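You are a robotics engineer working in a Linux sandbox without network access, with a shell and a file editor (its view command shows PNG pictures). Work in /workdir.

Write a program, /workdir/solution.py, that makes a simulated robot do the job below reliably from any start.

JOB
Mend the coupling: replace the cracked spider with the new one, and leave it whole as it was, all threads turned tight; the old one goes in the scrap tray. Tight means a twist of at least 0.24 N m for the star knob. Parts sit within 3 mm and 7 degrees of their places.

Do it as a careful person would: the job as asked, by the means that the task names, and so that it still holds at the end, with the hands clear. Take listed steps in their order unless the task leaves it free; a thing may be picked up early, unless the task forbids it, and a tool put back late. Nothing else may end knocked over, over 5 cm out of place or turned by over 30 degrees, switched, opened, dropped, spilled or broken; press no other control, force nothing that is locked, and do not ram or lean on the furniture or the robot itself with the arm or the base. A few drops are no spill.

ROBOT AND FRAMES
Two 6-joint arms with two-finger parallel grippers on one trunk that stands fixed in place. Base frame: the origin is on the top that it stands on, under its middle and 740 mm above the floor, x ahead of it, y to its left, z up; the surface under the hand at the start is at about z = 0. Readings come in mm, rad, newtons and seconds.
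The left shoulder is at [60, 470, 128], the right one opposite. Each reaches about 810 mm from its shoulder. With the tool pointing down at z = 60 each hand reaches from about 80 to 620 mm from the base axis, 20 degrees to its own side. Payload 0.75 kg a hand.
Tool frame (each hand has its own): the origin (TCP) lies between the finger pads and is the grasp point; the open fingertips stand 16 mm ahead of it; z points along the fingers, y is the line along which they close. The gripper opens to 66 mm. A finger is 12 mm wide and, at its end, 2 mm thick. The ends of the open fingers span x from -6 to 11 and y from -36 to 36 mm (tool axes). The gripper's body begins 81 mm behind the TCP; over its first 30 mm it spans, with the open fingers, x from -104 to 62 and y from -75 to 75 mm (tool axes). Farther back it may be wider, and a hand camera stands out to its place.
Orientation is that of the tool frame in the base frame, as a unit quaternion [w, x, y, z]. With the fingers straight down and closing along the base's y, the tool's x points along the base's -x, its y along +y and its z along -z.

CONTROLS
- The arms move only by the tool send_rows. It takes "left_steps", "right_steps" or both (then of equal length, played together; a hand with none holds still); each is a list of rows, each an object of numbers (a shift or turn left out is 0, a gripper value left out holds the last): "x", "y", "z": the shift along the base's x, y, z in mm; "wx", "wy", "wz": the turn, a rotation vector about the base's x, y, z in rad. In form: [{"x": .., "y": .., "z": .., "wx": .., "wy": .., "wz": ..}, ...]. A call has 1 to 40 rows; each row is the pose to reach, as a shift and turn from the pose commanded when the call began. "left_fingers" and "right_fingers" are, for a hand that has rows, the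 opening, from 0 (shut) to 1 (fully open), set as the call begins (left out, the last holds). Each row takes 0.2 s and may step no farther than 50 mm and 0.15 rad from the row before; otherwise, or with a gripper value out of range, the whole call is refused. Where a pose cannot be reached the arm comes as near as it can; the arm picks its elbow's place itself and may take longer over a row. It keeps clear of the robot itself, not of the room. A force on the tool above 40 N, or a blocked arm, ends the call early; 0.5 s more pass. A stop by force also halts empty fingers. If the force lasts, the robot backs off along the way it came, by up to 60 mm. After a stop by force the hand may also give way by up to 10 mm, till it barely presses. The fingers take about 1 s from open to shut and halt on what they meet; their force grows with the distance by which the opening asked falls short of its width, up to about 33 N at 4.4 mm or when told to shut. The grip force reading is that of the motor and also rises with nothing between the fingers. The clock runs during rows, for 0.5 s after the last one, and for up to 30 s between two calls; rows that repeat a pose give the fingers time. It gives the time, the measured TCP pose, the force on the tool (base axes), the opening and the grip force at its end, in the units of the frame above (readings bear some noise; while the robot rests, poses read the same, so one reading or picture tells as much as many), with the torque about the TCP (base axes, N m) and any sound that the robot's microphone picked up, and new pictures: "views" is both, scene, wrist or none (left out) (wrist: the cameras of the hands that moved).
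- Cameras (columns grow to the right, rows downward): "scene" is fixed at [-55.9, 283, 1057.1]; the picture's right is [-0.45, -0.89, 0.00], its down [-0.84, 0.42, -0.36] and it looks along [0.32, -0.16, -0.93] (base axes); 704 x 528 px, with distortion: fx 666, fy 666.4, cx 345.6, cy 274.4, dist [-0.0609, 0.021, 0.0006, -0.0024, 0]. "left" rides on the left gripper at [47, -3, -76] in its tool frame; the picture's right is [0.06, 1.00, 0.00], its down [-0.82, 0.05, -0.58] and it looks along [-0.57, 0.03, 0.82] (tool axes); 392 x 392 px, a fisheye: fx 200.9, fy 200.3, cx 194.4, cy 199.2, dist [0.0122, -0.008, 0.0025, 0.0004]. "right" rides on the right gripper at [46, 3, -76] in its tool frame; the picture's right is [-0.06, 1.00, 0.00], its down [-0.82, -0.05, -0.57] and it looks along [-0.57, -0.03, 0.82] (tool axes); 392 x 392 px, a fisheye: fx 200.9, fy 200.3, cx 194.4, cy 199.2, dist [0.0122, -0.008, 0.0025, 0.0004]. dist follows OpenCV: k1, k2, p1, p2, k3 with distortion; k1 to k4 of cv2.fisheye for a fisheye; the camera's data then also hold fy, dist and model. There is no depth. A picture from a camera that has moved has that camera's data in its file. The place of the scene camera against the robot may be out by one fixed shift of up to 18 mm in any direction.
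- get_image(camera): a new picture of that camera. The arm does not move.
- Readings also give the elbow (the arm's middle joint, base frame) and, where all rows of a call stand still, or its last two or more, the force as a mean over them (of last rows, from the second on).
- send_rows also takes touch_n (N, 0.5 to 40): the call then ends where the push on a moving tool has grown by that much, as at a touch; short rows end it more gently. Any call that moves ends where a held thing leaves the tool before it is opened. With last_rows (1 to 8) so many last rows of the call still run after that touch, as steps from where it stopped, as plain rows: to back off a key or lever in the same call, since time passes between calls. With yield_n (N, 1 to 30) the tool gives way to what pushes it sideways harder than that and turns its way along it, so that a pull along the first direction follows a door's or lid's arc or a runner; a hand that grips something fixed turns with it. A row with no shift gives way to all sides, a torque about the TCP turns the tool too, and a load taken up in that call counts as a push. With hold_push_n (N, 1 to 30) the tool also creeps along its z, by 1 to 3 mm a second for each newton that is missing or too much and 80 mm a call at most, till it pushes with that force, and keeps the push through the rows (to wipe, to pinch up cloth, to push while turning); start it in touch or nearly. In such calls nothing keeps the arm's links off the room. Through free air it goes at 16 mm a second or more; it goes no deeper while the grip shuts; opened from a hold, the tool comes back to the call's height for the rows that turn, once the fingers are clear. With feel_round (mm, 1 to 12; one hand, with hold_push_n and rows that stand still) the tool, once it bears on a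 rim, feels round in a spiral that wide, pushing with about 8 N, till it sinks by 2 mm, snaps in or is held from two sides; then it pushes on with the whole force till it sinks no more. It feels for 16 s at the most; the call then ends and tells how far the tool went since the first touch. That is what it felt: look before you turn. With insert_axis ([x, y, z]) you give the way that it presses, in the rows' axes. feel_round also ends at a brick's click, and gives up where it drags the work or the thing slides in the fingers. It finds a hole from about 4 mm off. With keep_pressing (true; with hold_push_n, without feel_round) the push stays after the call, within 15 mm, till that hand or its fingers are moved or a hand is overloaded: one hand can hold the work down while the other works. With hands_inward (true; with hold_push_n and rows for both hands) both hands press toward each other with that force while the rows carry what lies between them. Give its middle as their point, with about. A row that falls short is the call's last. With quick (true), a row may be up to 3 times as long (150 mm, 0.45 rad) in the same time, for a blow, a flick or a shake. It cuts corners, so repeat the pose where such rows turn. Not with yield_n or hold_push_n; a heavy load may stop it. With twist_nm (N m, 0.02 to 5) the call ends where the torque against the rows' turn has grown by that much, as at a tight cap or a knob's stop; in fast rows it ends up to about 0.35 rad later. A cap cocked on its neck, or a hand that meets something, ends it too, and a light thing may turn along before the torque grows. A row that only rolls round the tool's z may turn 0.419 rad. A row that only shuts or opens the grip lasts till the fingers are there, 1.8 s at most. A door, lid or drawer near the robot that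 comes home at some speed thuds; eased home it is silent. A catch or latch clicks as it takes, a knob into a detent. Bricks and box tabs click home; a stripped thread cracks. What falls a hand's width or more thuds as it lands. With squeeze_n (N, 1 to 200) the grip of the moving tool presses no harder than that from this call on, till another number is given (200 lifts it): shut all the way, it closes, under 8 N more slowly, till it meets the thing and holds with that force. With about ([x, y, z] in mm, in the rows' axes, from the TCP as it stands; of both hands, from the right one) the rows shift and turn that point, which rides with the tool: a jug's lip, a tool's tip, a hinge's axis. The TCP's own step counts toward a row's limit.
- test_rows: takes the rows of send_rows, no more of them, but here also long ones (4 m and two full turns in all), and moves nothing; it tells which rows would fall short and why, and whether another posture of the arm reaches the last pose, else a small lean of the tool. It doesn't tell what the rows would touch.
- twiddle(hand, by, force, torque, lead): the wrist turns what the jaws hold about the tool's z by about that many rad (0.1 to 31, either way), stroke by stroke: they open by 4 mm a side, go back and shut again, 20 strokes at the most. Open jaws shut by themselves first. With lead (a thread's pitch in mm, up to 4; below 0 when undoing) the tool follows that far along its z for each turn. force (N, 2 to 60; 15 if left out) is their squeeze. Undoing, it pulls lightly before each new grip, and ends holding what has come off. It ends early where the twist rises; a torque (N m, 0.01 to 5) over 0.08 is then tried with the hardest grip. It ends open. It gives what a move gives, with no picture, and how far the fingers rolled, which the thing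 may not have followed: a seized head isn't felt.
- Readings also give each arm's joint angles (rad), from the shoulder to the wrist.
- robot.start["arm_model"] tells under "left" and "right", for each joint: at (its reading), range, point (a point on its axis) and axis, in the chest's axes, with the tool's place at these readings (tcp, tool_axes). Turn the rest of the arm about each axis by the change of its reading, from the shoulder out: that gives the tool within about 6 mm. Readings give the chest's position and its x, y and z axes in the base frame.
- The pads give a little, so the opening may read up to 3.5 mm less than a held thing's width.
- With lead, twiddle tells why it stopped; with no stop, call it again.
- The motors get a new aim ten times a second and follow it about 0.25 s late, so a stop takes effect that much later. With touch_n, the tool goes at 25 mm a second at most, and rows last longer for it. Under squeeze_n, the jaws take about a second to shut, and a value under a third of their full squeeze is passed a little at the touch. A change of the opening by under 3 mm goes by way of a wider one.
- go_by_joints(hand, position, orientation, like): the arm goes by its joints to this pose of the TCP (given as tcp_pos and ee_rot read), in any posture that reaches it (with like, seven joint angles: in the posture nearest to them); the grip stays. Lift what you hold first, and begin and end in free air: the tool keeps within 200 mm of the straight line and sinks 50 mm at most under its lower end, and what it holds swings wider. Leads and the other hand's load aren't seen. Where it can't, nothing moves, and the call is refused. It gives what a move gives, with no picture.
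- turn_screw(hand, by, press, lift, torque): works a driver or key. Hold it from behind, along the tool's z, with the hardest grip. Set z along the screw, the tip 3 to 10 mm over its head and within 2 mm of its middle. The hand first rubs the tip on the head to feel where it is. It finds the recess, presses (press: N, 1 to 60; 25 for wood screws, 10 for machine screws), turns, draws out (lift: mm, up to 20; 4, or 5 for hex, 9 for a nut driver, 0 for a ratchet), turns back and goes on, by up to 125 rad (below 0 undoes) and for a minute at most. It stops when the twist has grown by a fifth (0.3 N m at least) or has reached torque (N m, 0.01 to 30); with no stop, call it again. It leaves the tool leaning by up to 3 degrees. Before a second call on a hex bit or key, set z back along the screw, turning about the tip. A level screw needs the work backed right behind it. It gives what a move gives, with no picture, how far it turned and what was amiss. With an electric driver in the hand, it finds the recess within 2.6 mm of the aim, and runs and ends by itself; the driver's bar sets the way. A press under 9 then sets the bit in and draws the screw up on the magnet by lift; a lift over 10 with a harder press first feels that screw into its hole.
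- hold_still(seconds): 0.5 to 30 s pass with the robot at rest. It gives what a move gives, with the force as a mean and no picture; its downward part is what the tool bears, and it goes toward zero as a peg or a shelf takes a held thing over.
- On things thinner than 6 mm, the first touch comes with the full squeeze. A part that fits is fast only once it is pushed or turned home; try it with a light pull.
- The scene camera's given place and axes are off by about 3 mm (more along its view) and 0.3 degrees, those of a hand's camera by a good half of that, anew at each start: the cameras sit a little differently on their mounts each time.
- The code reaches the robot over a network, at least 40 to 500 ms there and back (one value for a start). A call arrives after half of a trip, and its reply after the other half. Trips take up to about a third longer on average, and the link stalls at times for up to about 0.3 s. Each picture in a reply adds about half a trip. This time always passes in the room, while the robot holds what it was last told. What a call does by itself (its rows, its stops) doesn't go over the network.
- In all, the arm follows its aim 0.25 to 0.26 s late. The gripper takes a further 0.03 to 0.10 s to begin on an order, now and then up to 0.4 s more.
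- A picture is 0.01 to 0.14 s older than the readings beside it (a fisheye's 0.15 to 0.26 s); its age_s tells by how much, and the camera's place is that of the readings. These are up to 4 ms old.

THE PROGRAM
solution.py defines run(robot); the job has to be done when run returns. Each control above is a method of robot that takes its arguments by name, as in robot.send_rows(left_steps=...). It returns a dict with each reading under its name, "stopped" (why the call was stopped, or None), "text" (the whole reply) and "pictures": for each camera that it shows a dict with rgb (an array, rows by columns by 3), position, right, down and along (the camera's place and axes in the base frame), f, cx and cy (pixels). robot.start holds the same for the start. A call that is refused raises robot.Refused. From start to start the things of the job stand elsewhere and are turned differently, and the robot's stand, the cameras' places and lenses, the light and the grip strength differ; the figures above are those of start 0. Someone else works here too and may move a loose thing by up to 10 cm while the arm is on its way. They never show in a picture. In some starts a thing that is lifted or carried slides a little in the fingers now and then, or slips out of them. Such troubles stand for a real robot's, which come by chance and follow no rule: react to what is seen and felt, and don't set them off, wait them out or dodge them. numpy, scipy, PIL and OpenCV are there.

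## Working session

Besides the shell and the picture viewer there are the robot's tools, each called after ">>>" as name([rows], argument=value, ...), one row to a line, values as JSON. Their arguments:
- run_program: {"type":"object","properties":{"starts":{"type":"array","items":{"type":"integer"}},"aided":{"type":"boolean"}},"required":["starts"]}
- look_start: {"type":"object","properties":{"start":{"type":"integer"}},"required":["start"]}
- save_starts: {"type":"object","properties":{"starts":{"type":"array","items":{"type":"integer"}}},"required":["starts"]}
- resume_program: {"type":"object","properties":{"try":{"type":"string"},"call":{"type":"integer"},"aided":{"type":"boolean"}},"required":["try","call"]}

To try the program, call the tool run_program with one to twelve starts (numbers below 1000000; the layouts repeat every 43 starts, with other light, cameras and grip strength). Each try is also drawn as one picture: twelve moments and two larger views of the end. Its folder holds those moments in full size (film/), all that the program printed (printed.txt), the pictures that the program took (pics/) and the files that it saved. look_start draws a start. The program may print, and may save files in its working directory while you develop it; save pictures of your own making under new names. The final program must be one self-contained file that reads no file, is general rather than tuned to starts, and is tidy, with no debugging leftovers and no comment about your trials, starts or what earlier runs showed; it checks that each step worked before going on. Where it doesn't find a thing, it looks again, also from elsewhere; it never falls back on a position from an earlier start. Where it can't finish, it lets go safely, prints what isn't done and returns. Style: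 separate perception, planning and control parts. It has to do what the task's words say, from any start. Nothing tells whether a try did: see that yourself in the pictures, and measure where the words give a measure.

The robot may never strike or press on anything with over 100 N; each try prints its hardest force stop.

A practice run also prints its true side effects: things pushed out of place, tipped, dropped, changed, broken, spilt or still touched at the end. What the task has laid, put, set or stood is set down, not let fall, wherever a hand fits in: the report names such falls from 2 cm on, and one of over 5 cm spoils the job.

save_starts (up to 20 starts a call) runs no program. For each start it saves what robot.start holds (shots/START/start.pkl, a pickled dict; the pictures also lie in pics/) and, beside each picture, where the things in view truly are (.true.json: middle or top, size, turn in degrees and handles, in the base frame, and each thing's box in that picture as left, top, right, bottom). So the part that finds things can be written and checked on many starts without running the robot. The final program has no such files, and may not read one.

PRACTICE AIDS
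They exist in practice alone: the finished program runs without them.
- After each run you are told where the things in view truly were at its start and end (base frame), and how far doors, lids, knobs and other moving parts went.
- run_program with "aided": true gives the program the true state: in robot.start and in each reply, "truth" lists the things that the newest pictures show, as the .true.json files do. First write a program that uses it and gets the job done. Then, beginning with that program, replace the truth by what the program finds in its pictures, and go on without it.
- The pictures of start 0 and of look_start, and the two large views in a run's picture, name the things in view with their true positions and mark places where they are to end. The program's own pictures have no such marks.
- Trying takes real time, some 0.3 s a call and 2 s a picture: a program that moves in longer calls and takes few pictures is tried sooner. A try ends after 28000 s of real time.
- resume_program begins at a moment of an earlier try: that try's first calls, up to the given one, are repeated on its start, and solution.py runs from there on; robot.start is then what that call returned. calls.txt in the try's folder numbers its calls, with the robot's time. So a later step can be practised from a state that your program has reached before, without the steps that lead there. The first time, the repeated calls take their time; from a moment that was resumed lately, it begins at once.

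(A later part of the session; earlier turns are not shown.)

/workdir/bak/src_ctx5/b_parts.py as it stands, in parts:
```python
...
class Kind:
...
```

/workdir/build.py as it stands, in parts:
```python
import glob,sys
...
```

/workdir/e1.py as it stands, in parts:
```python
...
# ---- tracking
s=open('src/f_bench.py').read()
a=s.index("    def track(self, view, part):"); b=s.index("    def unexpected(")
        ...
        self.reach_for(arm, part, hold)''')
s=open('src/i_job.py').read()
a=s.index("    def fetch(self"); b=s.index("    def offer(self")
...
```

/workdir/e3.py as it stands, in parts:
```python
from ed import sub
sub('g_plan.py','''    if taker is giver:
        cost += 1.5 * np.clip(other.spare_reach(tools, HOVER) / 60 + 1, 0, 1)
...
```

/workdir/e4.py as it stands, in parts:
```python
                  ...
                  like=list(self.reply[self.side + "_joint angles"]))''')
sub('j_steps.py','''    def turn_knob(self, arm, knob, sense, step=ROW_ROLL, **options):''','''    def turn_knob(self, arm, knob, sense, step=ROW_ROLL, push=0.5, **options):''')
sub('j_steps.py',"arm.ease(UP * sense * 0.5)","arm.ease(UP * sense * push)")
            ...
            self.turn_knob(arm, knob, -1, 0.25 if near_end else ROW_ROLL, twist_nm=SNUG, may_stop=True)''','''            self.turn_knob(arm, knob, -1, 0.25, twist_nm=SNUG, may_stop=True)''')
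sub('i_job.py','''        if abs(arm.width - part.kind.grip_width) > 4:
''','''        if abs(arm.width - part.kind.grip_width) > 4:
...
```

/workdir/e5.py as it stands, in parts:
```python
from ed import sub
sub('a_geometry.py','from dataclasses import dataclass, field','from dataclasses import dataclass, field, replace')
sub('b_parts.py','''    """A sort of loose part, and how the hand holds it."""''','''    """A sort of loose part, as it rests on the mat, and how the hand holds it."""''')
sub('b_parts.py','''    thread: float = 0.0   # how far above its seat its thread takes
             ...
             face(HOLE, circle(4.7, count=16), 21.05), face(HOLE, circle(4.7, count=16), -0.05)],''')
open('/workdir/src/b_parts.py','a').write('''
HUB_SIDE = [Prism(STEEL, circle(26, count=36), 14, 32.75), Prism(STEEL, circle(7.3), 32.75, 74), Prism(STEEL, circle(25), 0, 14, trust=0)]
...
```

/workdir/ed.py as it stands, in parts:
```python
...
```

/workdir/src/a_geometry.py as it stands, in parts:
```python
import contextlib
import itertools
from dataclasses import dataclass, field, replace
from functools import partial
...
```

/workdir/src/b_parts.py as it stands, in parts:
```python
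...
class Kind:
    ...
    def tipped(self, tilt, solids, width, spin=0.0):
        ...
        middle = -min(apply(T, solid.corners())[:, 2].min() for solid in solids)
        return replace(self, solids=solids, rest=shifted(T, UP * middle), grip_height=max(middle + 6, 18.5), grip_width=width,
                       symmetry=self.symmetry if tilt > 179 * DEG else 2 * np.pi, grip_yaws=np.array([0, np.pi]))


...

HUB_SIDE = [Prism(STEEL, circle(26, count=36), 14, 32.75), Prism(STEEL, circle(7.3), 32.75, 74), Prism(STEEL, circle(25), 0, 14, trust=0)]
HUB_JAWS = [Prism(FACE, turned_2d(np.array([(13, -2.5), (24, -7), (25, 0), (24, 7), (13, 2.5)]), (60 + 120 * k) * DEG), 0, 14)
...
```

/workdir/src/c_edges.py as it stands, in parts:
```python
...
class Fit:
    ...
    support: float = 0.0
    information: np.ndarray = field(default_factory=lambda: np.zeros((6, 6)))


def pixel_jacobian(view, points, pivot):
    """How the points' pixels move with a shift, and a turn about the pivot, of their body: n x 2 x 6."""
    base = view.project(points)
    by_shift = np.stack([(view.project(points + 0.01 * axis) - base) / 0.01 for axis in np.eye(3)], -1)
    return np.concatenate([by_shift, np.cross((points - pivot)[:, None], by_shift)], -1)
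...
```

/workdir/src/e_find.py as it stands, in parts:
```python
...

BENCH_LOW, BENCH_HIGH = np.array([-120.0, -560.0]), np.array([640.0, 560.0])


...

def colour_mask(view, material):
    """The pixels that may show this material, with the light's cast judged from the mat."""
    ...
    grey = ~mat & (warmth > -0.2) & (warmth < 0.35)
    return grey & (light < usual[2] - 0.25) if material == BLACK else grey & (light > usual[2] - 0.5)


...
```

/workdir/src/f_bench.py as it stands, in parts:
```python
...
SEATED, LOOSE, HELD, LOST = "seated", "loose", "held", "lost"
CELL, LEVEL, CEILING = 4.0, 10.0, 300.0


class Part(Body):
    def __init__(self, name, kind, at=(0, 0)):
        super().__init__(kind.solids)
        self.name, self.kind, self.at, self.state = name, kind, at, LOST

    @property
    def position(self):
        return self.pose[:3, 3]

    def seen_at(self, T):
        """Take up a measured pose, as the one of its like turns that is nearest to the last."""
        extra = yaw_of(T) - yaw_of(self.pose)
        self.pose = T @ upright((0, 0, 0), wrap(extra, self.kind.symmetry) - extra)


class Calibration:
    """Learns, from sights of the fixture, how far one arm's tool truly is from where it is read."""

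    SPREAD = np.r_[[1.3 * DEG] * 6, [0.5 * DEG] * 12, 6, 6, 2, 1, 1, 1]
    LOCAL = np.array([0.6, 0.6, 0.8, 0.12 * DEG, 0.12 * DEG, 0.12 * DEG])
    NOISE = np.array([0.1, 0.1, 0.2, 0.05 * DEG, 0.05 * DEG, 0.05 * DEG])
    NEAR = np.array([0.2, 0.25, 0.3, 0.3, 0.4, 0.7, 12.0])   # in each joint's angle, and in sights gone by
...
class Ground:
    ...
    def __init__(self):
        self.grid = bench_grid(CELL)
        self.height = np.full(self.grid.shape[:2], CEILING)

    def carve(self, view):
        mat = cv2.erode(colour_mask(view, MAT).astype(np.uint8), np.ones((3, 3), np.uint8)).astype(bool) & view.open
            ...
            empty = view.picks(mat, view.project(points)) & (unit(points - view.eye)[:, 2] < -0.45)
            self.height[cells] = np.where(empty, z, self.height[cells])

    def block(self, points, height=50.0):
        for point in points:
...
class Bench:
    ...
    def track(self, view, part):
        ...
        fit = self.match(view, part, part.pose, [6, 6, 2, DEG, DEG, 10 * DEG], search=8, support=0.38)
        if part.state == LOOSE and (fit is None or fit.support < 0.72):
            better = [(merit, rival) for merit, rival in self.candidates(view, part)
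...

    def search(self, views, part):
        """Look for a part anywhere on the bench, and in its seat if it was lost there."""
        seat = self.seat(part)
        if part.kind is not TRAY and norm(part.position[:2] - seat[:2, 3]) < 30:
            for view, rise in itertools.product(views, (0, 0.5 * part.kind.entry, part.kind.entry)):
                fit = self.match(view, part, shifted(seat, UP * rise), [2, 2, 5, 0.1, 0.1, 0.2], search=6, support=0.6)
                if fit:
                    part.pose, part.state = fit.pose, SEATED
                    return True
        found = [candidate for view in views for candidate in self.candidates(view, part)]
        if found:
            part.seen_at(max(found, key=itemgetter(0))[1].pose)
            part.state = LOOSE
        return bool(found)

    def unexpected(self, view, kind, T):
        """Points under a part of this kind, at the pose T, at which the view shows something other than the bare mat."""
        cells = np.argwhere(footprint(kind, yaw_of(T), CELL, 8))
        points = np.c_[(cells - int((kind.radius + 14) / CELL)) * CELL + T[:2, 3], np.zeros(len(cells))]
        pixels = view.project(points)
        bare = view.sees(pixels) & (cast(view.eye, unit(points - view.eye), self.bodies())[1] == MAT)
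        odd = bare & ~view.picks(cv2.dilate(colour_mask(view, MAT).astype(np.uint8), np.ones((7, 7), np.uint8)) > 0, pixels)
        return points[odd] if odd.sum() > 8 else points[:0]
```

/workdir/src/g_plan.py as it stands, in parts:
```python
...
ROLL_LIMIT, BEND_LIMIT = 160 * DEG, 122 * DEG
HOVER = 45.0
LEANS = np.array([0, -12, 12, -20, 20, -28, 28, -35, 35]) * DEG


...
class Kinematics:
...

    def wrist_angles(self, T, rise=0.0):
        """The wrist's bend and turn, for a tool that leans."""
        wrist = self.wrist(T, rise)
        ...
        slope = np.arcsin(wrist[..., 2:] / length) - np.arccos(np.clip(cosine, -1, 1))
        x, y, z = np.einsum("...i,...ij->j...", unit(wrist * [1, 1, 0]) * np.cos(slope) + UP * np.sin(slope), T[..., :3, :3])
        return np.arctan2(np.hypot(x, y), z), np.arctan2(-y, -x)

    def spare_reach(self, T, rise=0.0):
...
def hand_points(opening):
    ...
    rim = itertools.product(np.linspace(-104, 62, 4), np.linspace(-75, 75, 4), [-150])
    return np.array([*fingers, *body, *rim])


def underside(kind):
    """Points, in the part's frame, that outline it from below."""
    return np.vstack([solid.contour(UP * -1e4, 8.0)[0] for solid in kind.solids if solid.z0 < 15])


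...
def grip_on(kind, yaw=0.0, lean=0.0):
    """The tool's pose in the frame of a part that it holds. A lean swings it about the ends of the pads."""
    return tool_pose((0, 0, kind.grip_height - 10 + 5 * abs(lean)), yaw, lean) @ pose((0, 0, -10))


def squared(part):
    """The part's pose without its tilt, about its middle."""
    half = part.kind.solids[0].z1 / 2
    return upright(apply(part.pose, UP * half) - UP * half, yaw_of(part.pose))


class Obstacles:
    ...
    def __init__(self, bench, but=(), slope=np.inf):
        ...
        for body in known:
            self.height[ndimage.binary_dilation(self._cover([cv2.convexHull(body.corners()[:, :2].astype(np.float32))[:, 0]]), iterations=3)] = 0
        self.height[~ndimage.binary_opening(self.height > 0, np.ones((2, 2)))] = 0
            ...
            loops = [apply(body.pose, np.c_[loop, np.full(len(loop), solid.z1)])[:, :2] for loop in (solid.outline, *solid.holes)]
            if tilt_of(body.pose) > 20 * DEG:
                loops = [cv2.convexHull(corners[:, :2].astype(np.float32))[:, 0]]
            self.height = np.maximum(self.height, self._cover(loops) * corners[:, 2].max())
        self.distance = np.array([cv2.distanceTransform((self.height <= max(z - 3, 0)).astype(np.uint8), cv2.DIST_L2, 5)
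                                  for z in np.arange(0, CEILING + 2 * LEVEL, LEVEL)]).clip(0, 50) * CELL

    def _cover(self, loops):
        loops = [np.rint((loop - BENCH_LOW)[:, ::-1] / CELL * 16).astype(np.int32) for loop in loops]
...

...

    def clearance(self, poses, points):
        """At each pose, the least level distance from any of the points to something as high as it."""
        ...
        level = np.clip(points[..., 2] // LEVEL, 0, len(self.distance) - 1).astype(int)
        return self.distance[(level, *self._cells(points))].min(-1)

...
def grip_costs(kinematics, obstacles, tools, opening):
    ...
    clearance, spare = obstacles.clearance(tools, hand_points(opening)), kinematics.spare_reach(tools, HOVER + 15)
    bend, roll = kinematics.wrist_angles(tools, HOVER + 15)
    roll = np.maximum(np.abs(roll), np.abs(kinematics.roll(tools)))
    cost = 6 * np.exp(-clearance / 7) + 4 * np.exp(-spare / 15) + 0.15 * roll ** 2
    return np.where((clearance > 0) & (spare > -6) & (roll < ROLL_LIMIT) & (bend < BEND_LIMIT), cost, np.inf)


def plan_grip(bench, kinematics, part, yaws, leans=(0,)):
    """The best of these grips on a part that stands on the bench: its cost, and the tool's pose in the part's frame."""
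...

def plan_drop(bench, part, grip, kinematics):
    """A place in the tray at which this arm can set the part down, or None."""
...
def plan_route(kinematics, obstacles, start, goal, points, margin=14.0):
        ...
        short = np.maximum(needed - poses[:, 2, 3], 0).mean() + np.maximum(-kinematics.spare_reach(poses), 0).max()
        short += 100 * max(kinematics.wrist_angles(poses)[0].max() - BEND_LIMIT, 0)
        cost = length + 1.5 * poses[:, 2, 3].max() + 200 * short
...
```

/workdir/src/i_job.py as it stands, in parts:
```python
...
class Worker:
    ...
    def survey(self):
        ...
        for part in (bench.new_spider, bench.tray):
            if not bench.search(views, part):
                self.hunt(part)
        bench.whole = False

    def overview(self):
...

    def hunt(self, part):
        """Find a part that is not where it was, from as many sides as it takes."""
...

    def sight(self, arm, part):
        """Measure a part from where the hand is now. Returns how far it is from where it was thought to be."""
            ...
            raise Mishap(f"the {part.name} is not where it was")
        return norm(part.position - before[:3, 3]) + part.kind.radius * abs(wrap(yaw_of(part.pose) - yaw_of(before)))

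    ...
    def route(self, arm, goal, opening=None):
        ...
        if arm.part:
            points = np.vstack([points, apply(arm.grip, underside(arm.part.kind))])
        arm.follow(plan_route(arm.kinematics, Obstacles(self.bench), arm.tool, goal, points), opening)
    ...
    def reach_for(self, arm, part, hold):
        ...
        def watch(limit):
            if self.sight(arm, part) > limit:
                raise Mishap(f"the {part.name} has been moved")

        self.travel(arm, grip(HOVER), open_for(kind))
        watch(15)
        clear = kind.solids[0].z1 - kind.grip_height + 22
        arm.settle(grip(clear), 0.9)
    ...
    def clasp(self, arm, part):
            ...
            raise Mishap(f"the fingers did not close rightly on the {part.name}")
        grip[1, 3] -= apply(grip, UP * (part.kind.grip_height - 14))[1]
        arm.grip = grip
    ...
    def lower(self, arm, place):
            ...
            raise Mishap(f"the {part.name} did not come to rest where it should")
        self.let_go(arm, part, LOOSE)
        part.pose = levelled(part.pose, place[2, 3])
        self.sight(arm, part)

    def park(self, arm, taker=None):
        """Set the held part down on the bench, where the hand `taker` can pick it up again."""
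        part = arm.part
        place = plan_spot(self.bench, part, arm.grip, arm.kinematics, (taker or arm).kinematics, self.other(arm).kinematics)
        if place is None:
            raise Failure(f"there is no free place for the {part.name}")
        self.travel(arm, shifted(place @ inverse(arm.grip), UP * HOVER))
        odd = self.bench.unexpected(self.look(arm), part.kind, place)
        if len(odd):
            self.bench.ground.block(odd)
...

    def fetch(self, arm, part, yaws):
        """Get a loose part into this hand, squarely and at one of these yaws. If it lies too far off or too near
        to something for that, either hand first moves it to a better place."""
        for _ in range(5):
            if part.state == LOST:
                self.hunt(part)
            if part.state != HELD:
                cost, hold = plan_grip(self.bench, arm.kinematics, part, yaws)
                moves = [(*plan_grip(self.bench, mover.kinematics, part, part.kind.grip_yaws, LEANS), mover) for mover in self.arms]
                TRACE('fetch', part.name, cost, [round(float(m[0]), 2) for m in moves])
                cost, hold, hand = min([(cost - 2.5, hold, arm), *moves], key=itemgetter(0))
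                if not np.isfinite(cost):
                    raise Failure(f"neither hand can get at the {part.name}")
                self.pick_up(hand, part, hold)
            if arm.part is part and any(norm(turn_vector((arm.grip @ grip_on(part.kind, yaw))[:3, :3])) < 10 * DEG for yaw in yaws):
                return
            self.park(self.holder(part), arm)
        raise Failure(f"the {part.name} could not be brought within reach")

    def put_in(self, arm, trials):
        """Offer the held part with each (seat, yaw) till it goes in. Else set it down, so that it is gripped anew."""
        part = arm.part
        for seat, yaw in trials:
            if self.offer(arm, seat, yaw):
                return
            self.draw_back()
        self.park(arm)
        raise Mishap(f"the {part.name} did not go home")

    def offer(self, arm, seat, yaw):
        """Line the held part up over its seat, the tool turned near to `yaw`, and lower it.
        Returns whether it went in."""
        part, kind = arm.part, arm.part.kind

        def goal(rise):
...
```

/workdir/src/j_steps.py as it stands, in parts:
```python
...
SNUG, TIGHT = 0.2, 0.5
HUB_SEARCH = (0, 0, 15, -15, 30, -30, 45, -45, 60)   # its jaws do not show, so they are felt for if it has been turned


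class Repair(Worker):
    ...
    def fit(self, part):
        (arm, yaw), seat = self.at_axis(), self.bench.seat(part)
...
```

```bash
cd /workdir; cat > e6.py <<'E'
from ed import sub
import re
sub('a_geometry.py','import contextlib\n','import contextlib\nimport copy\n')
# ---- parts
s=open('src/b_parts.py').read()
s=re.sub(r'HUB_JAWS = .*?range\(3\)\]\n','',s,flags=re.S); open('src/b_parts.py','w').write(s)
sub('b_parts.py','''        return replace(self, solids=solids, rest=shifted(T, UP * middle), grip_height=max(middle + 6, 18.5), grip_width=width,
                       symmetry=self.symmetry if tilt > 179 * DEG else 2 * np.pi, grip_yaws=np.array([0, np.pi]))
''','''        lying = {} if tilt > 179 * DEG else dict(symmetry=2 * np.pi, grip_yaws=np.array([0, np.pi]))
        return replace(self, solids=solids, rest=shifted(T, UP * middle), grip_height=max(middle + 6, 18.5), grip_width=width, **lying)
''')
# ---- find
sub('e_find.py','''    return grey & (light < usual[2] - 0.25) if material == BLACK else grey & (light > usual[2] - 0.5)
''','''    return grey if material == BLACK else grey & (light > usual[2] - 0.5)
''')
sub('e_find.py','''def colour_mask(view, material):''','''def cover(loops):
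    """The bench's cells that lie inside the first of these outlines and outside the others."""
    loops = [np.rint((loop - BENCH_LOW)[:, ::-1] / CELL * 16).astype(np.int32) for loop in loops]
    return cv2.fillPoly(np.zeros(np.ceil((BENCH_HIGH - BENCH_LOW) / CELL).astype(int), np.uint8), loops, 1, shift=4) > 0


def shadow(points):
    """The bench's cells under the hull of these points."""
    return cover([cv2.convexHull(points[:, :2].astype(np.float32))[:, 0]])


def cell_of(points):
    cells = np.rint((np.clip(points[..., :2], BENCH_LOW, BENCH_HIGH - CELL) - BENCH_LOW) / CELL).astype(int)
    return cells[..., 0], cells[..., 1]


def colour_mask(view, material):''')
sub('e_find.py','''BENCH_LOW, BENCH_HIGH = np.array([-120.0, -560.0]), np.array([640.0, 560.0])
''','''BENCH_LOW, BENCH_HIGH, CELL = np.array([-120.0, -560.0]), np.array([700.0, 560.0]), 4.0
''')
open('src/e_find.py','a').write('''

def jaws_turn(sights):
    """The yaw of a hub that stands on the mat, from (view, position) pairs: its jaws are lighter than the shade between them."""
    outward = heading(np.arange(360) * DEG).T
    edges = np.zeros(360)
    for view, position in sights:
        pixels = view.project(position + np.vstack([np.c_[25.7 * outward, np.full(360, z)] for z in (3, 5, 7, 9)]))
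        light = tones(view.colours(pixels))[:, 2].reshape(-1, 360).mean(0)
        facing = np.clip(outward @ unit(view.eye[:2] - position[:2]) - 0.5, 0, 0.3) * view.sees(pixels).reshape(-1, 360).all(0)
        edges += ndimage.gaussian_filter1d(light, 2, order=1, mode="wrap") * facing
    score = (np.roll(edges, JAW_HALF_ANGLE) - np.roll(edges, -JAW_HALF_ANGLE)).reshape(3, 120).sum(0)
    TRACE('jaws', score.argmax() - 60, score.max(), np.roll(score, -score.argmax())[12:-12].max())
    return (score.argmax() - 60) * DEG
''')
sub('b_parts.py','HUB_SIDE = [','JAW_HALF_ANGLE = 20   # degrees; the hub\'s jaws are at 60, 180 and 300\nHUB_SIDE = [')
# ---- bench
sub('f_bench.py','CELL, LEVEL, CEILING = 4.0, 10.0, 300.0','LEVEL, CEILING = 10.0, 300.0')
sub('f_bench.py','''class Part(Body):
    def __init__(self, name, kind, at=(0, 0)):
        super().__init__(kind.solids)
        self.name, self.kind, self.at, self.state = name, kind, at, LOST

    @property
    def position(self):
        return self.pose[:3, 3]

    def seen_at(self, T):
        """Take up a measured pose, as the one of its like turns that is nearest to the last."""
        extra = yaw_of(T) - yaw_of(self.pose)
''','''class Part(Body):
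    def __init__(self, name, kind, at=(0, 0)):
        super().__init__(kind.solids)
        self.name, self.kind, self.at, self.state = name, kind, at, LOST
        self.standing, self.kinds = kind, [kind, *FALLEN.get(kind, ())]

    @property
    def position(self):
        return self.pose[:3, 3]

    @property
    def middle(self):
        return apply(self.pose, self.solids[0].centre)

    def lay(self, kind, T):
        self.kind, self.solids, self.pose, self.state = kind, kind.solids, T, LOOSE

    def seen_at(self, T):
        """Take up a measured pose, as the one of its like turns that is nearest to the last."""
        extra = yaw_of(inverse(self.pose) @ T)
''')
sub('f_bench.py','''        self.height = np.full(self.grid.shape[:2], CEILING)
''','''        self.height = np.full(self.grid.shape[:2], CEILING)
        self.plain = np.zeros(self.height.shape, bool)   # where nothing stood but the things of the job
''')
sub('f_bench.py','''            self.height[cells] = np.where(empty, z, self.height[cells])
''','''            self.height[cells] = np.where(empty, z, self.height[cells])
        self.plain |= self.height == 0
''')
s=open('src/f_bench.py').read()
a=s.index('    def search(self, views, part):'); b=s.index('    def unexpected(')
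s=s[:a]+'''    def search(self, views, part):
        """Look for a part that stands anywhere on the bench."""
        found = [candidate for view in views for candidate in self.candidates(view, part)]
        if found:
            part.lay(part.kind, max(found, key=itemgetter(0))[1].pose)
        return bool(found)

    def search_seat(self, view, part):
        """Look for a part in, or just over, its seat."""
        for rise in np.array([0, 0.5, 1]) * part.kind.entry:
            fit = self.match(view, part, shifted(self.seat(part), UP * rise), [2, 2, 5, 0.1, 0.1, 0.2], search=6, support=0.6)
            if fit:
                part.pose, part.state = fit.pose, SEATED
                return True
        return False

    def strays(self, view, part):
        """Places at which something of the part's colour and size has come to lie, the likeliest first."""
        rest = copy.copy(view)
        rest.open = view.open.copy()
        for body in self.bodies([part]):
            for solid in (solid for solid in body.solids if solid.z1 > 8):
                rest.hide(apply(body.pose, solid.corners()))
        return [place for score, place in likely_places(rest, part.standing, count=6) if score > 0.4 and self.ground.plain[cell_of(place[:3, 3])]]

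    def identify(self, views, part):
        """Tell how the part lies, from close views of its place. Returns whether they show it there."""
        others, starts, trials = self.bodies([part]), [], []
        for view in views:
            near = [place for place in self.strays(view, part) if norm(place[:2, 3] - part.middle[:2]) < 30 + part.kind.radius]
            starts += [(view, place[:3, 3]) for place in near[:1]]
        for kind in part.kinds:
            for yaw in yaw_of(part.pose) + np.arange(0, kind.symmetry - 0.01, 30 * DEG):
                fits = [fit_body(view, Body(kind.solids, upright(at, yaw) @ kind.rest), [9, 9, 3, DEG, DEG, 15 * DEG], others,
                                 search=12, pivot=at) for view, at in starts]
                trials.append((sum(fit.merit for fit in fits) * (0.9 if kind.fallen else 1), kind, fits))
        merit, kind, fits = max(trials, key=itemgetter(0))
        TRACE('identify', part.name, len(views), [round(max(t[0] for t in trials if t[1] is k)) for k in part.kinds], [(f.count, round(f.support, 2)) for f in fits])
        if merit <= 0:
            return False
        part.lay(kind, max(fits, key=lambda fit: fit.merit).pose)
        if kind is HUB:
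            part.pose = upright(part.position, jaws_turn([(view, fit.pose[:3, 3]) for (view, _), fit in zip(starts, fits) if fit.merit > 0]))
        TRACE('lies', part.name, part.middle, tilt_of(part.pose) / DEG, yaw_of(part.pose @ inverse(kind.rest)) / DEG)
        return True

'''+s[b:]
open('src/f_bench.py','w').write(s)
sub('f_bench.py','''        if part.state == LOOSE and (fit is None or fit.support < 0.72):''','''        if part.state == LOOSE and not part.kind.fallen and (fit is None or fit.support < 0.72):''')
sub('f_bench.py','''        """Points under a part of this kind, at the pose T, at which the view shows something other than the bare mat."""
        cells = np.argwhere(footprint(kind, yaw_of(T), CELL, 8))
        points = np.c_[(cells - int((kind.radius + 14) / CELL)) * CELL + T[:2, 3], np.zeros(len(cells))]
''','''        """Points under a part of this kind, at the pose T, at which the view shows something other than the bare mat."""
        under = self.ground.grid[ndimage.binary_dilation(shadow(Body(kind.solids, T).corners()), iterations=2)]
        points = np.c_[under, np.zeros(len(under))]
''')
sub('c_edges.py','''    information: np.ndarray = field(default_factory=lambda: np.zeros((6, 6)))
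''','''    information: np.ndarray = field(default_factory=lambda: np.zeros((6, 6)))

    @property
    def merit(self):
        """The edge points that were met, less those that were missed."""
        return self.count * (2 - 1 / self.support) if self.count else -20.0
''')
# ---- plan
sub('g_plan.py','LEANS = np.array([0, -12, 12, -20, 20, -28, 28, -35, 35]) * DEG','LEANS = np.array([0, -12, 12, -20, 20, -28, 28, -35, 35, -42, 42]) * DEG')
sub('g_plan.py','''    def wrist_angles(self, T, rise=0.0):
        """The wrist's bend and turn, for a tool that leans."""''','''    def wrist_angles(self, T, rise=0.0):
        """How far the wrist is bent too much or too little (below zero: neither), and its turn, for a tool that leans."""''')
sub('g_plan.py','''        x, y, z = np.einsum("...i,...ij->j...", unit(wrist * [1, 1, 0]) * np.cos(slope) + UP * np.sin(slope), T[..., :3, :3])
        return np.arctan2(np.hypot(x, y), z), np.arctan2(-y, -x)
''','''        outward = unit(wrist * [1, 1, 0])
        x, y, z = np.einsum("...i,...ij->j...", outward * np.cos(slope) + UP * np.sin(slope), T[..., :3, :3])
        downward = np.sum((outward * np.sin(slope) - UP * np.cos(slope)) * T[..., :3, 2], -1)
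        return np.maximum(np.arctan2(np.hypot(x, y), z) - BEND_LIMIT, 0.3 - downward), np.arctan2(-y, -x)
''')
sub('g_plan.py','''    return np.array([*fingers, *body, *rim])
''','''    wrist = itertools.product((-55, 55), (-55, 55), [-235])
    return np.array([*fingers, *body, *rim, *wrist])
''')
sub('g_plan.py','''def underside(kind):
    """Points, in the part's frame, that outline it from below."""
    return np.vstack([solid.contour(UP * -1e4, 8.0)[0] for solid in kind.solids if solid.z0 < 15])
''','''def part_points(kind):
    """Points, in the part's frame, round the foot and the top of each of its solids."""
    return np.vstack([solid.contour(UP * z, 8.0)[0] for solid in kind.solids for z in (-1e4, 1e4)])
''')
for f in ('g_plan.py','i_job.py'): sub(f,'underside(','part_points(',0)
sub('g_plan.py','''    return tool_pose((0, 0, kind.grip_height - 10 + 5 * abs(lean)), yaw, lean) @ pose((0, 0, -10))


def squared(part):
    """The part's pose without its tilt, about its middle."""
    half = part.kind.solids[0].z1 / 2
    return upright(apply(part.pose, UP * half) - UP * half, yaw_of(part.pose))
''','''    return inverse(kind.rest) @ tool_pose((0, 0, kind.grip_height - 10 + 5 * abs(lean)), yaw, lean) @ pose((0, 0, -10))


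def all_grips(kind, leans=(0,)):
    return [grip_on(kind, yaw, lean) for lean in leans for yaw in kind.grip_yaws]


def squared(part):
    """The part's pose with just the tilt of its rest, about its middle."""
    stand, half = part.pose @ inverse(part.kind.rest), UP * part.kind.depth / 2
    return upright(apply(stand, half) - half, yaw_of(stand)) @ part.kind.rest


def rests_for(part, hold):
    """The rests (kind, pose) into which a hand that holds the part so can lay it, the most upright first."""
    body = hand_points(0)[hand_points(0)[:, 2] < -60]
    for kind in part.kinds:
        spins = [kind.rest @ upright((0, 0, 0), spin) for spin in np.arange(0, 2 * np.pi - 0.01, part.standing.symmetry)]
        rest = min(spins, key=lambda T: (T @ hold)[2, 2])
        if tilt_of(rest @ hold) > 126 * DEG and apply(rest @ hold, body)[:, 2].min() > 8:
            yield kind, rest


def onward_grips(part, kind):
    """The grips with which the work goes on from this rest: square ones, or those that let a fallen part be raised."""
    if not kind.fallen:
        return all_grips(kind)
    rests = [(hold, [rest for rest, _ in rests_for(part, hold)]) for hold in all_grips(kind, LEANS)]
    return [hold for hold, kinds in rests if kind in kinds[1:]]
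''')
s=open('src/g_plan.py').read()
a=s.index('    def _cover(self'); b=s.index('    def clearance(')
s=s[:a]+s[b:]; open('src/g_plan.py','w').write(s)
sub('g_plan.py','''ndimage.binary_dilation(self._cover([cv2.convexHull(body.corners()[:, :2].astype(np.float32))[:, 0]]), iterations=3)''','''ndimage.binary_dilation(shadow(body.corners()), iterations=3)''')
sub('g_plan.py','''            if tilt_of(body.pose) > 20 * DEG:
                loops = [cv2.convexHull(corners[:, :2].astype(np.float32))[:, 0]]
            self.height = np.maximum(self.height, self._cover(loops) * corners[:, 2].max())
''','''            cells = shadow(corners) if tilt_of(body.pose) > 20 * DEG else cover(loops)
            self.height = np.maximum(self.height, cells * corners[:, 2].max())
''')
sub('g_plan.py','self._cells(','cell_of(',0)
sub('g_plan.py','''    bend, roll = kinematics.wrist_angles(tools, HOVER + 15)''','''    strain, roll = kinematics.wrist_angles(tools, HOVER + 15)''')
sub('g_plan.py','''(bend < BEND_LIMIT)''','''(strain < 0)''')
sub('g_plan.py','''short += 100 * max(kinematics.wrist_angles(poses)[0].max() - BEND_LIMIT, 0)''','''short += 100 * max(kinematics.wrist_angles(poses)[0].max(), 0)''')
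s=open('src/g_plan.py').read()
a=s.index('def plan_grip('); b=s.index('def plan_drop(')
s=s[:a]+'''def plan_grip(bench, kinematics, part, holds):
    """The best of these grips on a part that rests on the bench: its cost, and the tool's pose in the part's frame."""
    holds = [hold for hold in holds if part.kind in dict(rests_for(part, hold))]
    tools = squared(part) @ np.array(holds)
    costs = np.min([grip_costs(kinematics, Obstacles(bench, [part], slope), tools, open_for(part.kind)) + penalty
                    for slope, penalty in ((np.inf, 0), (2.0, 6))], 0) + 2 * np.arccos(np.clip(-tools[:, 2, 2], -1, 1))
    return costs.min(), holds[costs.argmin()]


def open_for(kind):
    return min(kind.grip_width + 20, FULL_OPENING)


def plan_spot(bench, part, grip, kind, rest, giver, taker, other):
    """A free place at which the arm `giver`, holding the part by `grip`, can lay it in this rest and `taker` can pick
    it up again. Ground that the `other` arm reaches too is kept free for handing things over."""
    obstacles = Obstacles(bench, [part])
    spots = np.array([pose([*xy, 0]) for xy in bench_grid(14.0).reshape(-1, 2) if xy[0] > 20])
    spots = spots[obstacles.clearance(spots, np.zeros((1, 3))) > min(kind.radius, 28) + 8]
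    above = spots @ grip_on(part.standing)
    spots = spots[(giver.spare_reach(above, HOVER + 15) > 3) & (taker.spare_reach(above, HOVER + 15) > 3)]
    poses = (spots[:, None] @ np.array([upright((0, 0, 0), yaw) @ rest for yaw in np.arange(12) * 30 * DEG])).reshape(-1, 4, 4)
    if len(poses) == 0:
        return None
    room = obstacles.clearance(poses, part_points(kind))
    tools = poses @ inverse(grip)
    cost = grip_costs(giver, obstacles, tools, open_for(kind)) + np.where(room > 8, 8 * np.exp(-room / 16), np.inf)
    cost += norm(poses[:, :2, 3] - bench.fixture.pose[:2, 3]) / 200 + carry_costs(bench, part, poses[:, :2, 3])
    if taker is giver:
        cost += 1.5 * np.clip(other.spare_reach(tools, HOVER) / 60 + 1, 0, 1)
    if taker is not giver or kind.fallen or tilt_of(tools[0]) < 172 * DEG:
        usable = np.isfinite(cost)
        cost[usable] += np.min([grip_costs(taker, obstacles, poses[usable] @ hold, open_for(kind)) for hold in onward_grips(part, kind)], 0)
    TRACE('spot', part.name, round(tilt_of(rest) / DEG), cost.min(), poses[cost.argmin(), :2, 3], room[cost.argmin()], giver.roll(tools[cost.argmin()]) / DEG)
    return poses[cost.argmin()] if np.isfinite(cost.min()) else None


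def carry_costs(bench, part, goals):
    """The cost of carrying the part straight to each goal, for the loose things that it would pass over."""
    ways, cost = goals - part.position[:2], np.zeros(len(goals))
    for thing in (thing for thing in bench.parts if thing.state == LOOSE):
        offset = thing.position[:2] - part.position[:2]
        nearest = ways * np.clip(ways @ offset / np.maximum(norm(ways), 1) ** 2, 0, 1)[:, None]
        cost += 1.5 * np.exp(-np.maximum(norm(nearest - offset) - thing.kind.radius - part.kind.radius, 0) / 25)
    return cost


def plan_looks(bench, kinematics, part):
    """Poses from which the hand's camera sees a part slantwise, from up to three sides."""
    obstacles, middle = Obstacles(bench), part.middle
    lowest = 35 + max(1.2 * part.kind.radius, *(solid.z1 for solid in part.solids))
    for side in (-110, 0, 110):
        for (rise, back), swing in itertools.product(((0, 1), (35, 1), (0, 1.6), (70, 0.8), (120, 0.6)), (0, -30, 30)):
            yaw, z = kinematics.azimuth(middle) + (side + swing) * DEG, lowest + rise
            tool = tool_pose([*(middle[:2] - heading(yaw) * back * (0.9 * z + 12)), z], yaw)
            eye = apply(tool, (47, 0, -76))
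            hidden = cast(eye, unit(middle - eye)[None], bench.bodies([part]))[0][0] < norm(middle - eye)
            if not hidden and np.isfinite(grip_costs(kinematics, obstacles, tool, FULL_OPENING)) and obstacles.rise_needed(tool, hand_points(FULL_OPENING), 14.0) < 0:
                yield tool
                break


'''+s[b:]; open('src/g_plan.py','w').write(s)
# ---- job
s=open('src/i_job.py').read()
a=s.index('    def hunt(self, part):'); b=s.index('    def sight(self')
s=s[:a]+'''    def look_from(self, arm, goal):
        self.travel(arm, goal, None if arm.part else FULL_OPENING)
        return self.look(arm)

    def sweep(self, position):
        """Views of the bench, from over this position at first and then from farther and farther off."""
        for arm in (arm for arm in self.arms if not arm.resting):
            if arm.tool[2, 3] < 110:
                arm.rise(110 - arm.tool[2, 3])
            yield self.look(arm)
        arm = self.nearest_arm(position)
        for swing in (0, 120 * DEG, -120 * DEG):
            above = tool_pose([*position[:2], 230], arm.kinematics.azimuth(position) + swing)
            above = shifted(above, unit(arm.kinematics.wrist(above) * [1, 1, 0]) * min(1.4 * arm.kinematics.spare_reach(above) - 15, 0))
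            if Obstacles(self.bench).rise_needed(above, hand_points(FULL_OPENING), 14.0) < 0:
                yield self.look_from(arm, above)
        for lookouts, arm in itertools.product((LOOKOUTS, MORE_LOOKOUTS), (arm, self.other(arm))):
            yield from (self.look_from(arm, mirrored(arm, *lookout)) for lookout in lookouts)
            self.rest(arm)
            yield from self.overview()

    def inspect(self, part):
        """Look closely at the place where a part is thought to be, and learn how it lies there, if it does."""
        arm = self.nearest_arm(part.middle)
        try:
            if not self.bench.identify([self.look_from(arm, tool) for tool in list(plan_looks(self.bench, arm.kinematics, part))], part):
                part.state = LOST
        except Mishap:
            part.state = LOST
            raise
        return part.state == LOOSE

    def find(self, part):
        """Find a part that is not where it was, from as many sides as it takes."""
        TRACE('HUNT', part.name)
        last, tried = part.middle, []
        at_seat = part.kind is not TRAY and norm(last[:2] - self.bench.seat(part)[:2, 3]) < 30
        for view in self.sweep(last):
            if at_seat and not tried and self.bench.search_seat(view, part):
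                return
            for place in self.bench.strays(view, part):
                if sum(norm(place[:3, 3] - before) < 35 for before in tried) < 2:
                    tried.append(place[:3, 3])
                    part.lay(part.standing, place)
                    if self.inspect(part):
                        return
        raise Failure(f"the {part.name} was not found")

    def hunt(self, part):
        """Find a lost part and, if it has fallen, look after the things that it may have struck."""
        last = part.middle
        self.find(part)
        if last[2] > 45 and part.state == LOOSE:
            for thing in self.bench.parts:
                gap = norm(thing.middle[:2] - [last[:2], part.middle[:2]]).min() - thing.kind.radius - part.kind.radius
                if thing is not part and thing.state == LOOSE and thing is not self.bench.old_spider and gap < 50 and not self.inspect(thing):
                    self.find(thing)

'''+s[b:]; open('src/i_job.py','w').write(s)
sub('i_job.py','''            if not bench.search(views, part):
                self.hunt(part)
        bench.whole = False
''','''            self.locate(part, views)
        for body in bench.bodies():
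            bench.ground.plain |= ndimage.binary_dilation(shadow(body.corners()), iterations=3)
        bench.whole = False

    def locate(self, part, views):
        """Find a part for the first time, in these views or in further ones."""
        further = ([view] for view in self.sweep(self.bench.fixture.pose[:3, 3]))
        if not any(self.bench.search(some, part) for some in itertools.chain([views], further)):
            raise Failure(f"the {part.name} was not found")
''')
sub('i_job.py','''        return norm(part.position - before[:3, 3]) + part.kind.radius * abs(wrap(yaw_of(part.pose) - yaw_of(before)))''',
'''        move = difference(part.pose, before)
        return norm(move[:3]) + part.kind.radius * abs(move[5])''')
sub('i_job.py','''            if self.sight(arm, part) > limit:
                raise Mishap(f"the {part.name} has been moved")
''','''            if self.sight(arm, part) > limit:
                part.state = LOST if part.state == LOOSE else part.state
                raise Mishap(f"the {part.name} has been moved")
''')
sub('i_job.py','clear = kind.solids[0].z1 - kind.grip_height + 22','clear = kind.depth - kind.grip_height + 22')
sub('i_job.py','''        grip[1, 3] -= apply(grip, UP * (part.kind.grip_height - 14))[1]''','''        grip[1, 3] -= apply(grip, part.solids[0].centre)[1]''')
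sub('i_job.py','''        self.let_go(arm, part, LOOSE)
        part.pose = levelled(part.pose, place[2, 3])
        self.sight(arm, part)
''','''        self.let_go(arm, part, LOST if part.kind.fallen else LOOSE)
        if part.state == LOOSE:
            part.pose = levelled(part.pose, place[2, 3])
            self.sight(arm, part)
''')
sub('i_job.py','''        """Set the held part down on the bench, where the hand `taker` can pick it up again."""
        part = arm.part
        place = plan_spot(self.bench, part, arm.grip, arm.kinematics, (taker or arm).kinematics, self.other(arm).kinematics)
        if place is None:
            raise Failure(f"there is no free place for the {part.name}")
        self.travel(arm, shifted(place @ inverse(arm.grip), UP * HOVER))
        odd = self.bench.unexpected(self.look(arm), part.kind, place)
''','''        """Set the held part down on the bench, as upright as the grip allows, where the hand `taker` can pick it up again."""
        part = arm.part
        taker = arm if taker is None or part.kind.fallen else taker
        for kind, rest in rests_for(part, inverse(arm.grip)):
            place = plan_spot(self.bench, part, arm.grip, kind, rest, arm.kinematics, taker.kinematics, self.other(arm).kinematics)
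            if place is not None:
                break
        else:
            raise Failure(f"there is no free place for the {part.name}")
        self.travel(arm, shifted(place @ inverse(arm.grip), UP * HOVER))
        odd = self.bench.unexpected(self.look(arm), kind, place)
''')
s=open('src/i_job.py').read()
a=s.index('    def fetch(self'); b=s.index('    def offer(')
s=s[:a]+'''    def fetch(self, arm, part, yaws):
        """Get a loose part into this hand, squarely and at one of these yaws. If it has fallen over, or lies too far
        off or too near to something for that, either hand first moves it to lie better."""
        square = [grip_on(part.standing, yaw) for yaw in yaws]
        for _ in range(10):
            if part.state == LOST:
                self.hunt(part)
            if part.state != HELD:
                onward = [(hand, onward_grips(part, part.kind), 0.0) for hand in self.arms] if part.kind.fallen else [(arm, square, 0.0)]
                moves = [(hand, all_grips(part.kind, LEANS), 4.5 if part.kind.fallen else 2.5) for hand in self.arms]
                plans = [(*plan_grip(self.bench, hand.kinematics, part, holds), hand, extra) for hand, holds, extra in onward + moves]
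                TRACE('fetch', part.name, [round(float(m[0]), 2) for m in plans])
                cost, hold, hand, _ = min(plans, key=lambda plan: plan[0] + plan[3])
                if not np.isfinite(cost):
                    raise Failure(f"neither hand can get at the {part.name}")
                TRACE('hold', hand.side, tool_yaw(squared(part) @ hold) / DEG, 180 - tilt_of(squared(part) @ hold) / DEG, (squared(part) @ hold)[2, 0])
                self.pick_up(hand, part, hold)
            if arm.part is part and not part.kind.fallen and any(norm(turn_vector((arm.grip @ hold)[:3, :3])) < 10 * DEG for hold in square):
                return
            self.park(self.holder(part), arm)
        raise Failure(f"the {part.name} could not be brought within reach")

    def put_in(self, arm, seat, yaw):
        """Offer the held part to its seat, twice if need be. If it will not go in, set it down, to be looked at and gripped anew."""
        part = arm.part
        for _ in range(2):
            if self.offer(arm, seat, yaw):
                return
            self.draw_back()
        self.park(arm)
        part.state = LOST
        raise Mishap(f"the {part.name} did not go home")

'''+s[b:]; open('src/i_job.py','w').write(s)
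sub('j_steps.py','''HUB_SEARCH = (0, 0, 15, -15, 30, -30, 45, -45, 60)   # its jaws do not show, so they are felt for if it has been turned
''','')
sub('j_steps.py','''np.arange(0, 2 * np.pi - 0.1, part.kind.symmetry))
        extras = np.multiply(HUB_SEARCH if part.kind is HUB else (0, 0), DEG)
        self.put_in(arm, [(seat @ upright((0, 0, 0), extra), yaw + extra) for extra in extras])
''','''np.arange(0, 2 * np.pi - 0.1, part.standing.symmetry))
        self.put_in(arm, seat, yaw)
''')
sub('j_steps.py','''self.put_in(arm, [(upright(start - UP * KNOB.thread, yaw - tool_yaw(inverse(arm.grip))), yaw)] * 2)''','''self.put_in(arm, upright(start - UP * KNOB.thread, yaw - tool_yaw(inverse(arm.grip))), yaw)''')
E
python3 e6.py && python3 - <<'E'
import sys; sys.path.insert(0,'/workdir')
from dev import *
for kind in (KNOB,HUB):
    p=Part('x',kind)
    for k in p.kinds[1:]:
        out=[]
        for lean in LEANS:
            for yaw in k.grip_yaws[:2] if len(k.grip_yaws)==2 else k.grip_yaws[:1]:
                h=grip_on(k,yaw,lean); r=[round(tilt_of(q.rest)/DEG) for q,_ in rests_for(p,h)]
                out.append(f'{yaw/DEG:.0f}/{lean/DEG:.0f}:{r}')
        print(round(tilt_of(k.rest)/DEG),len(onward_grips(p,k)),' '.join(out))
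for kind in (KNOB,HUB,BRIDGE,NEW_SPIDER):
    p=Part('x',kind); print([round(l/DEG) for l in LEANS if kind in dict(rests_for(p,grip_on(kind,0,l)))])
E
```

```text
50 11 0/0:[0, 50, 90] 180/0:[50, 90] 0/-12:[0, 50] 180/-12:[50, 90] 0/12:[50, 90] 180/12:[0, 50, 90] 0/-20:[0, 50] 180/-20:[50, 90] 0/20:[50, 90] 180/20:[0, 50] 0/-28:[0, 50] 180/-28:[50, 90] 0/28:[50, 90] 180/28:[0, 50] 0/-35:[0, 50] 180/-35:[50, 90] 0/35:[50, 90] 180/35:[0, 50] 0/-42:[0, 50] 180/-42:[50, 90] 0/42:[50, 90] 180/42:[0, 50]
90 13 0/0:[50, 90] 180/0:[50, 90] 0/-12:[50, 90] 180/-12:[90] 0/12:[50, 90] 180/12:[50, 90] 0/-20:[50, 90] 180/-20:[90] 0/20:[90] 180/20:[50, 90] 0/-28:[50, 90] 180/-28:[90] 0/28:[90] 180/28:[50, 90] 0/-35:[50, 90] 180/-35:[90] 0/35:[90] 180/35:[50, 90] 0/-42:[0, 50, 90] 180/-42:[90, 180] 0/42:[90] 180/42:[50, 90]
180 6 0/0:[180] 0/-12:[180] 0/12:[180] 0/-20:[180] 0/20:[180] 0/-28:[180] 0/28:[180] 0/-35:[180] 0/35:[180] 0/-42:[90, 180] 0/42:[180]
90 1 0/0:[90, 114] 180/0:[90, 114] 0/-12:[90, 114] 180/-12:[90, 114] 0/12:[90, 114] 180/12:[90, 114] 0/-20:[90, 114] 180/-20:[90, 114] 0/20:[90, 114] 180/20:[90, 114] 0/-28:[90] 180/-28:[90, 114] 0/28:[90, 114] 180/28:[90, 114] 0/-35:[90] 180/-35:[90, 114] 0/35:[90, 114] 180/35:[90] 0/-42:[0, 90] 180/-42:[90, 114] 0/42:[90, 114] 180/42:[90]
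114 17 0/0:[90, 114] 180/0:[90, 114] 0/-12:[90, 114] 180/-12:[90, 114] 0/12:[90, 114] 180/12:[90, 114] 0/-20:[90, 114] 180/-20:[90, 114] 0/20:[90, 114] 180/20:[90, 114] 0/-28:[90, 114] 180/-28:[114] 0/28:[90, 114] 180/28:[90, 114] 0/-35:[90, 114] 180/-35:[114] 0/35:[114] 180/35:[90, 114] 0/-42:[90, 114] 180/-42:[114] 0/42:[114] 180/42:[90, 114]
[0, -12, 12, -20, 20, -28, 28, -35, 35, -42, 42]
[0, -12, 12, -20, 20, -28, 28, -35, 35, -42, 42]
[0, -12, 12, -20, 20, -28, 28, -35, 35, -42, 42]
[0, -12, 12, -20, 20, -28, 28, -35, 35, -42, 42]
```

```bash
cd /workdir; cat > e7.py <<'E'
from ed import sub
sub('g_plan.py','''def rests_for(part, hold):
    """The rests (kind, pose) into which a hand that holds the part so can lay it, the most upright first."""
    body = hand_points(0)[hand_points(0)[:, 2] < -60]
    for kind in part.kinds:
''','''def rests_for(part, hold, worst):
    """The rests (kind, pose), from upright to `worst`, into which a hand that holds the part so can lay it."""
    body = hand_points(0)[hand_points(0)[:, 2] < -60]
    for kind in part.kinds[:part.kinds.index(worst) + 1]:
''')
sub('g_plan.py','''    rests = [(hold, [rest for rest, _ in rests_for(part, hold)]) for hold in all_grips(kind, LEANS)]
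    return [hold for hold, kinds in rests if kind in kinds[1:]]
''','''    return [hold for hold in all_grips(kind, LEANS) if any(better is not kind for better, _ in rests_for(part, hold, kind))]
''')
sub('g_plan.py','''    holds = [hold for hold in holds if part.kind in dict(rests_for(part, hold))]
''','')
sub('i_job.py','rests_for(part, inverse(arm.grip)):','rests_for(part, inverse(arm.grip), part.kind):')
sub('i_job.py','if at_seat and not tried and self','if at_seat and self')
sub('i_job.py','''        for swing in (0, 120 * DEG, -120 * DEG):
            above = tool_pose([*position[:2], 230], arm.kinematics.azimuth(position) + swing)
            above = shifted(above, unit(arm.kinematics.wrist(above) * [1, 1, 0]) * min(1.4 * arm.kinematics.spare_reach(above) - 15, 0))
            if Obstacles(self.bench).rise_needed(above, hand_points(FULL_OPENING), 14.0) < 0:
                yield self.look_from(arm, above)
''','''        yield from (self.look_from(arm, tool) for tool in plan_overlooks(self.bench, arm.kinematics, position))
''')
sub('g_plan.py','''def plan_looks(bench, kinematics, part):
    """Poses from which the hand's camera sees a part slantwise, from up to three sides."""
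    obstacles, middle = Obstacles(bench), part.middle
    lowest = 35 + max(1.2 * part.kind.radius, *(solid.z1 for solid in part.solids))
    for side in (-110, 0, 110):
        for (rise, back), swing in itertools.product(((0, 1), (35, 1), (0, 1.6), (70, 0.8), (120, 0.6)), (0, -30, 30)):
            yaw, z = kinematics.azimuth(middle) + (side + swing) * DEG, lowest + rise
            tool = tool_pose([*(middle[:2] - heading(yaw) * back * (0.9 * z + 12)), z], yaw)
            eye = apply(tool, (47, 0, -76))
            hidden = cast(eye, unit(middle - eye)[None], bench.bodies([part]))[0][0] < norm(middle - eye)
            if not hidden and np.isfinite(grip_costs(kinematics, obstacles, tool, FULL_OPENING)) and obstacles.rise_needed(tool, hand_points(FULL_OPENING), 14.0) < 0:
                yield tool
                break
''','''def plan_looks(bench, kinematics, point, offsets, blinds=()):
    """Poses from which the hand's camera sees a point from up to three sides, and none of the `blinds` hides it.
    Each has the first of these offsets (back from the point, height) that can be taken."""
    obstacles, looks = Obstacles(bench), []
    for side in (-110, 0, 110):
        for (back, z), swing in itertools.product(offsets, (0, -30, 30)):
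            yaw = kinematics.azimuth(point) + (side + swing) * DEG
            tool = tool_pose([*(point[:2] - heading(yaw) * back), z], yaw)
            eye = apply(tool, CAMERA_AT)
            if (kinematics.spare_reach(tool, 20.0) > 0 and abs(kinematics.roll(tool)) < ROLL_LIMIT
                    and obstacles.rise_needed(tool, hand_points(FULL_OPENING), 14.0) < 0
                    and cast(eye, unit(point - eye)[None], blinds)[0][0] > norm(point - eye)):
                looks.append(tool)
                break
    return looks


def slant_offsets(kind):
    """Offsets for close looks at a part, all with the fingers higher than it can stand."""
    lowest = 35 + max(1.2 * kind.radius, *(solid.z1 for solid in kind.solids))
    return [(share * (lowest + rise + 12), lowest + rise) for rise, share in ((0, 0.9), (35, 0.9), (0, 1.5), (70, 0.7), (120, 0.5))]
''')
sub('g_plan.py','HOVER = 45.0\n','HOVER = 45.0\nCAMERA_AT = (47.0, 0.0, -76.0)\n')
sub('i_job.py','plan_overlooks(self.bench, arm.kinematics, position))','plan_looks(self.bench, arm.kinematics, position, ((20, 230), (100, 200))))')
sub('i_job.py','''        try:
            if not self.bench.identify([self.look_from(arm, tool) for tool in list(plan_looks(self.bench, arm.kinematics, part))], part):
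''','''        looks = plan_looks(self.bench, arm.kinematics, part.middle, slant_offsets(part.standing), self.bench.bodies([part]))
        try:
            if not self.bench.identify([self.look_from(arm, tool) for tool in looks], part):
''')
E
python3 e7.py; cat > exp8.py <<'E'

RNG=np.random.default_rng(int(time.time()*1e6)%1000003)
CHANCE={'bridge':0.4,'upper hub':0.65,'left star knob':0.3,'right star knob':0.3,'new spider':0.1,'cracked spider':0.1}
DROPPED=set()
_follow=Arm.follow
def follow(self,path,opening=None):
    part=self.part
    if part and part.name not in DROPPED and norm(path[-1][:2,3]-path[0][:2,3])>90 and RNG.random()<CHANCE[part.name]:
        DROPPED.add(part.name)
        k=max(1,int(len(path)*RNG.uniform(0,1)))
        _follow(self,path[:k])
        TRACE('EVENT DROP',part.name,(self.tool@self.grip)[:3,3])
        _follow(self,path[k:k+1] or path[-1:],min(66,self.width+12)); self.play([self.command]*2)
        self.play([self.command]*5,0)
        raise Mishap('injected drop')
    return _follow(self,path,opening)
Arm.follow=follow
def screw_on(self,knob):
    seat=self.bench.seat(knob); arm=self.nearest_arm(seat[:3,3]+UP*60)
    if knob.state==LOST: self.hunt(knob)
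    if knob.state!=SEATED: self.start_on_stud(arm,knob)
Repair.screw_on=screw_on
E
python3 build.py exp8.py; python3 -c "
import runpy,os; os.chdir('/tmp'); runpy.run_path('/workdir/solution.py')"
```

```text
(no output)
```

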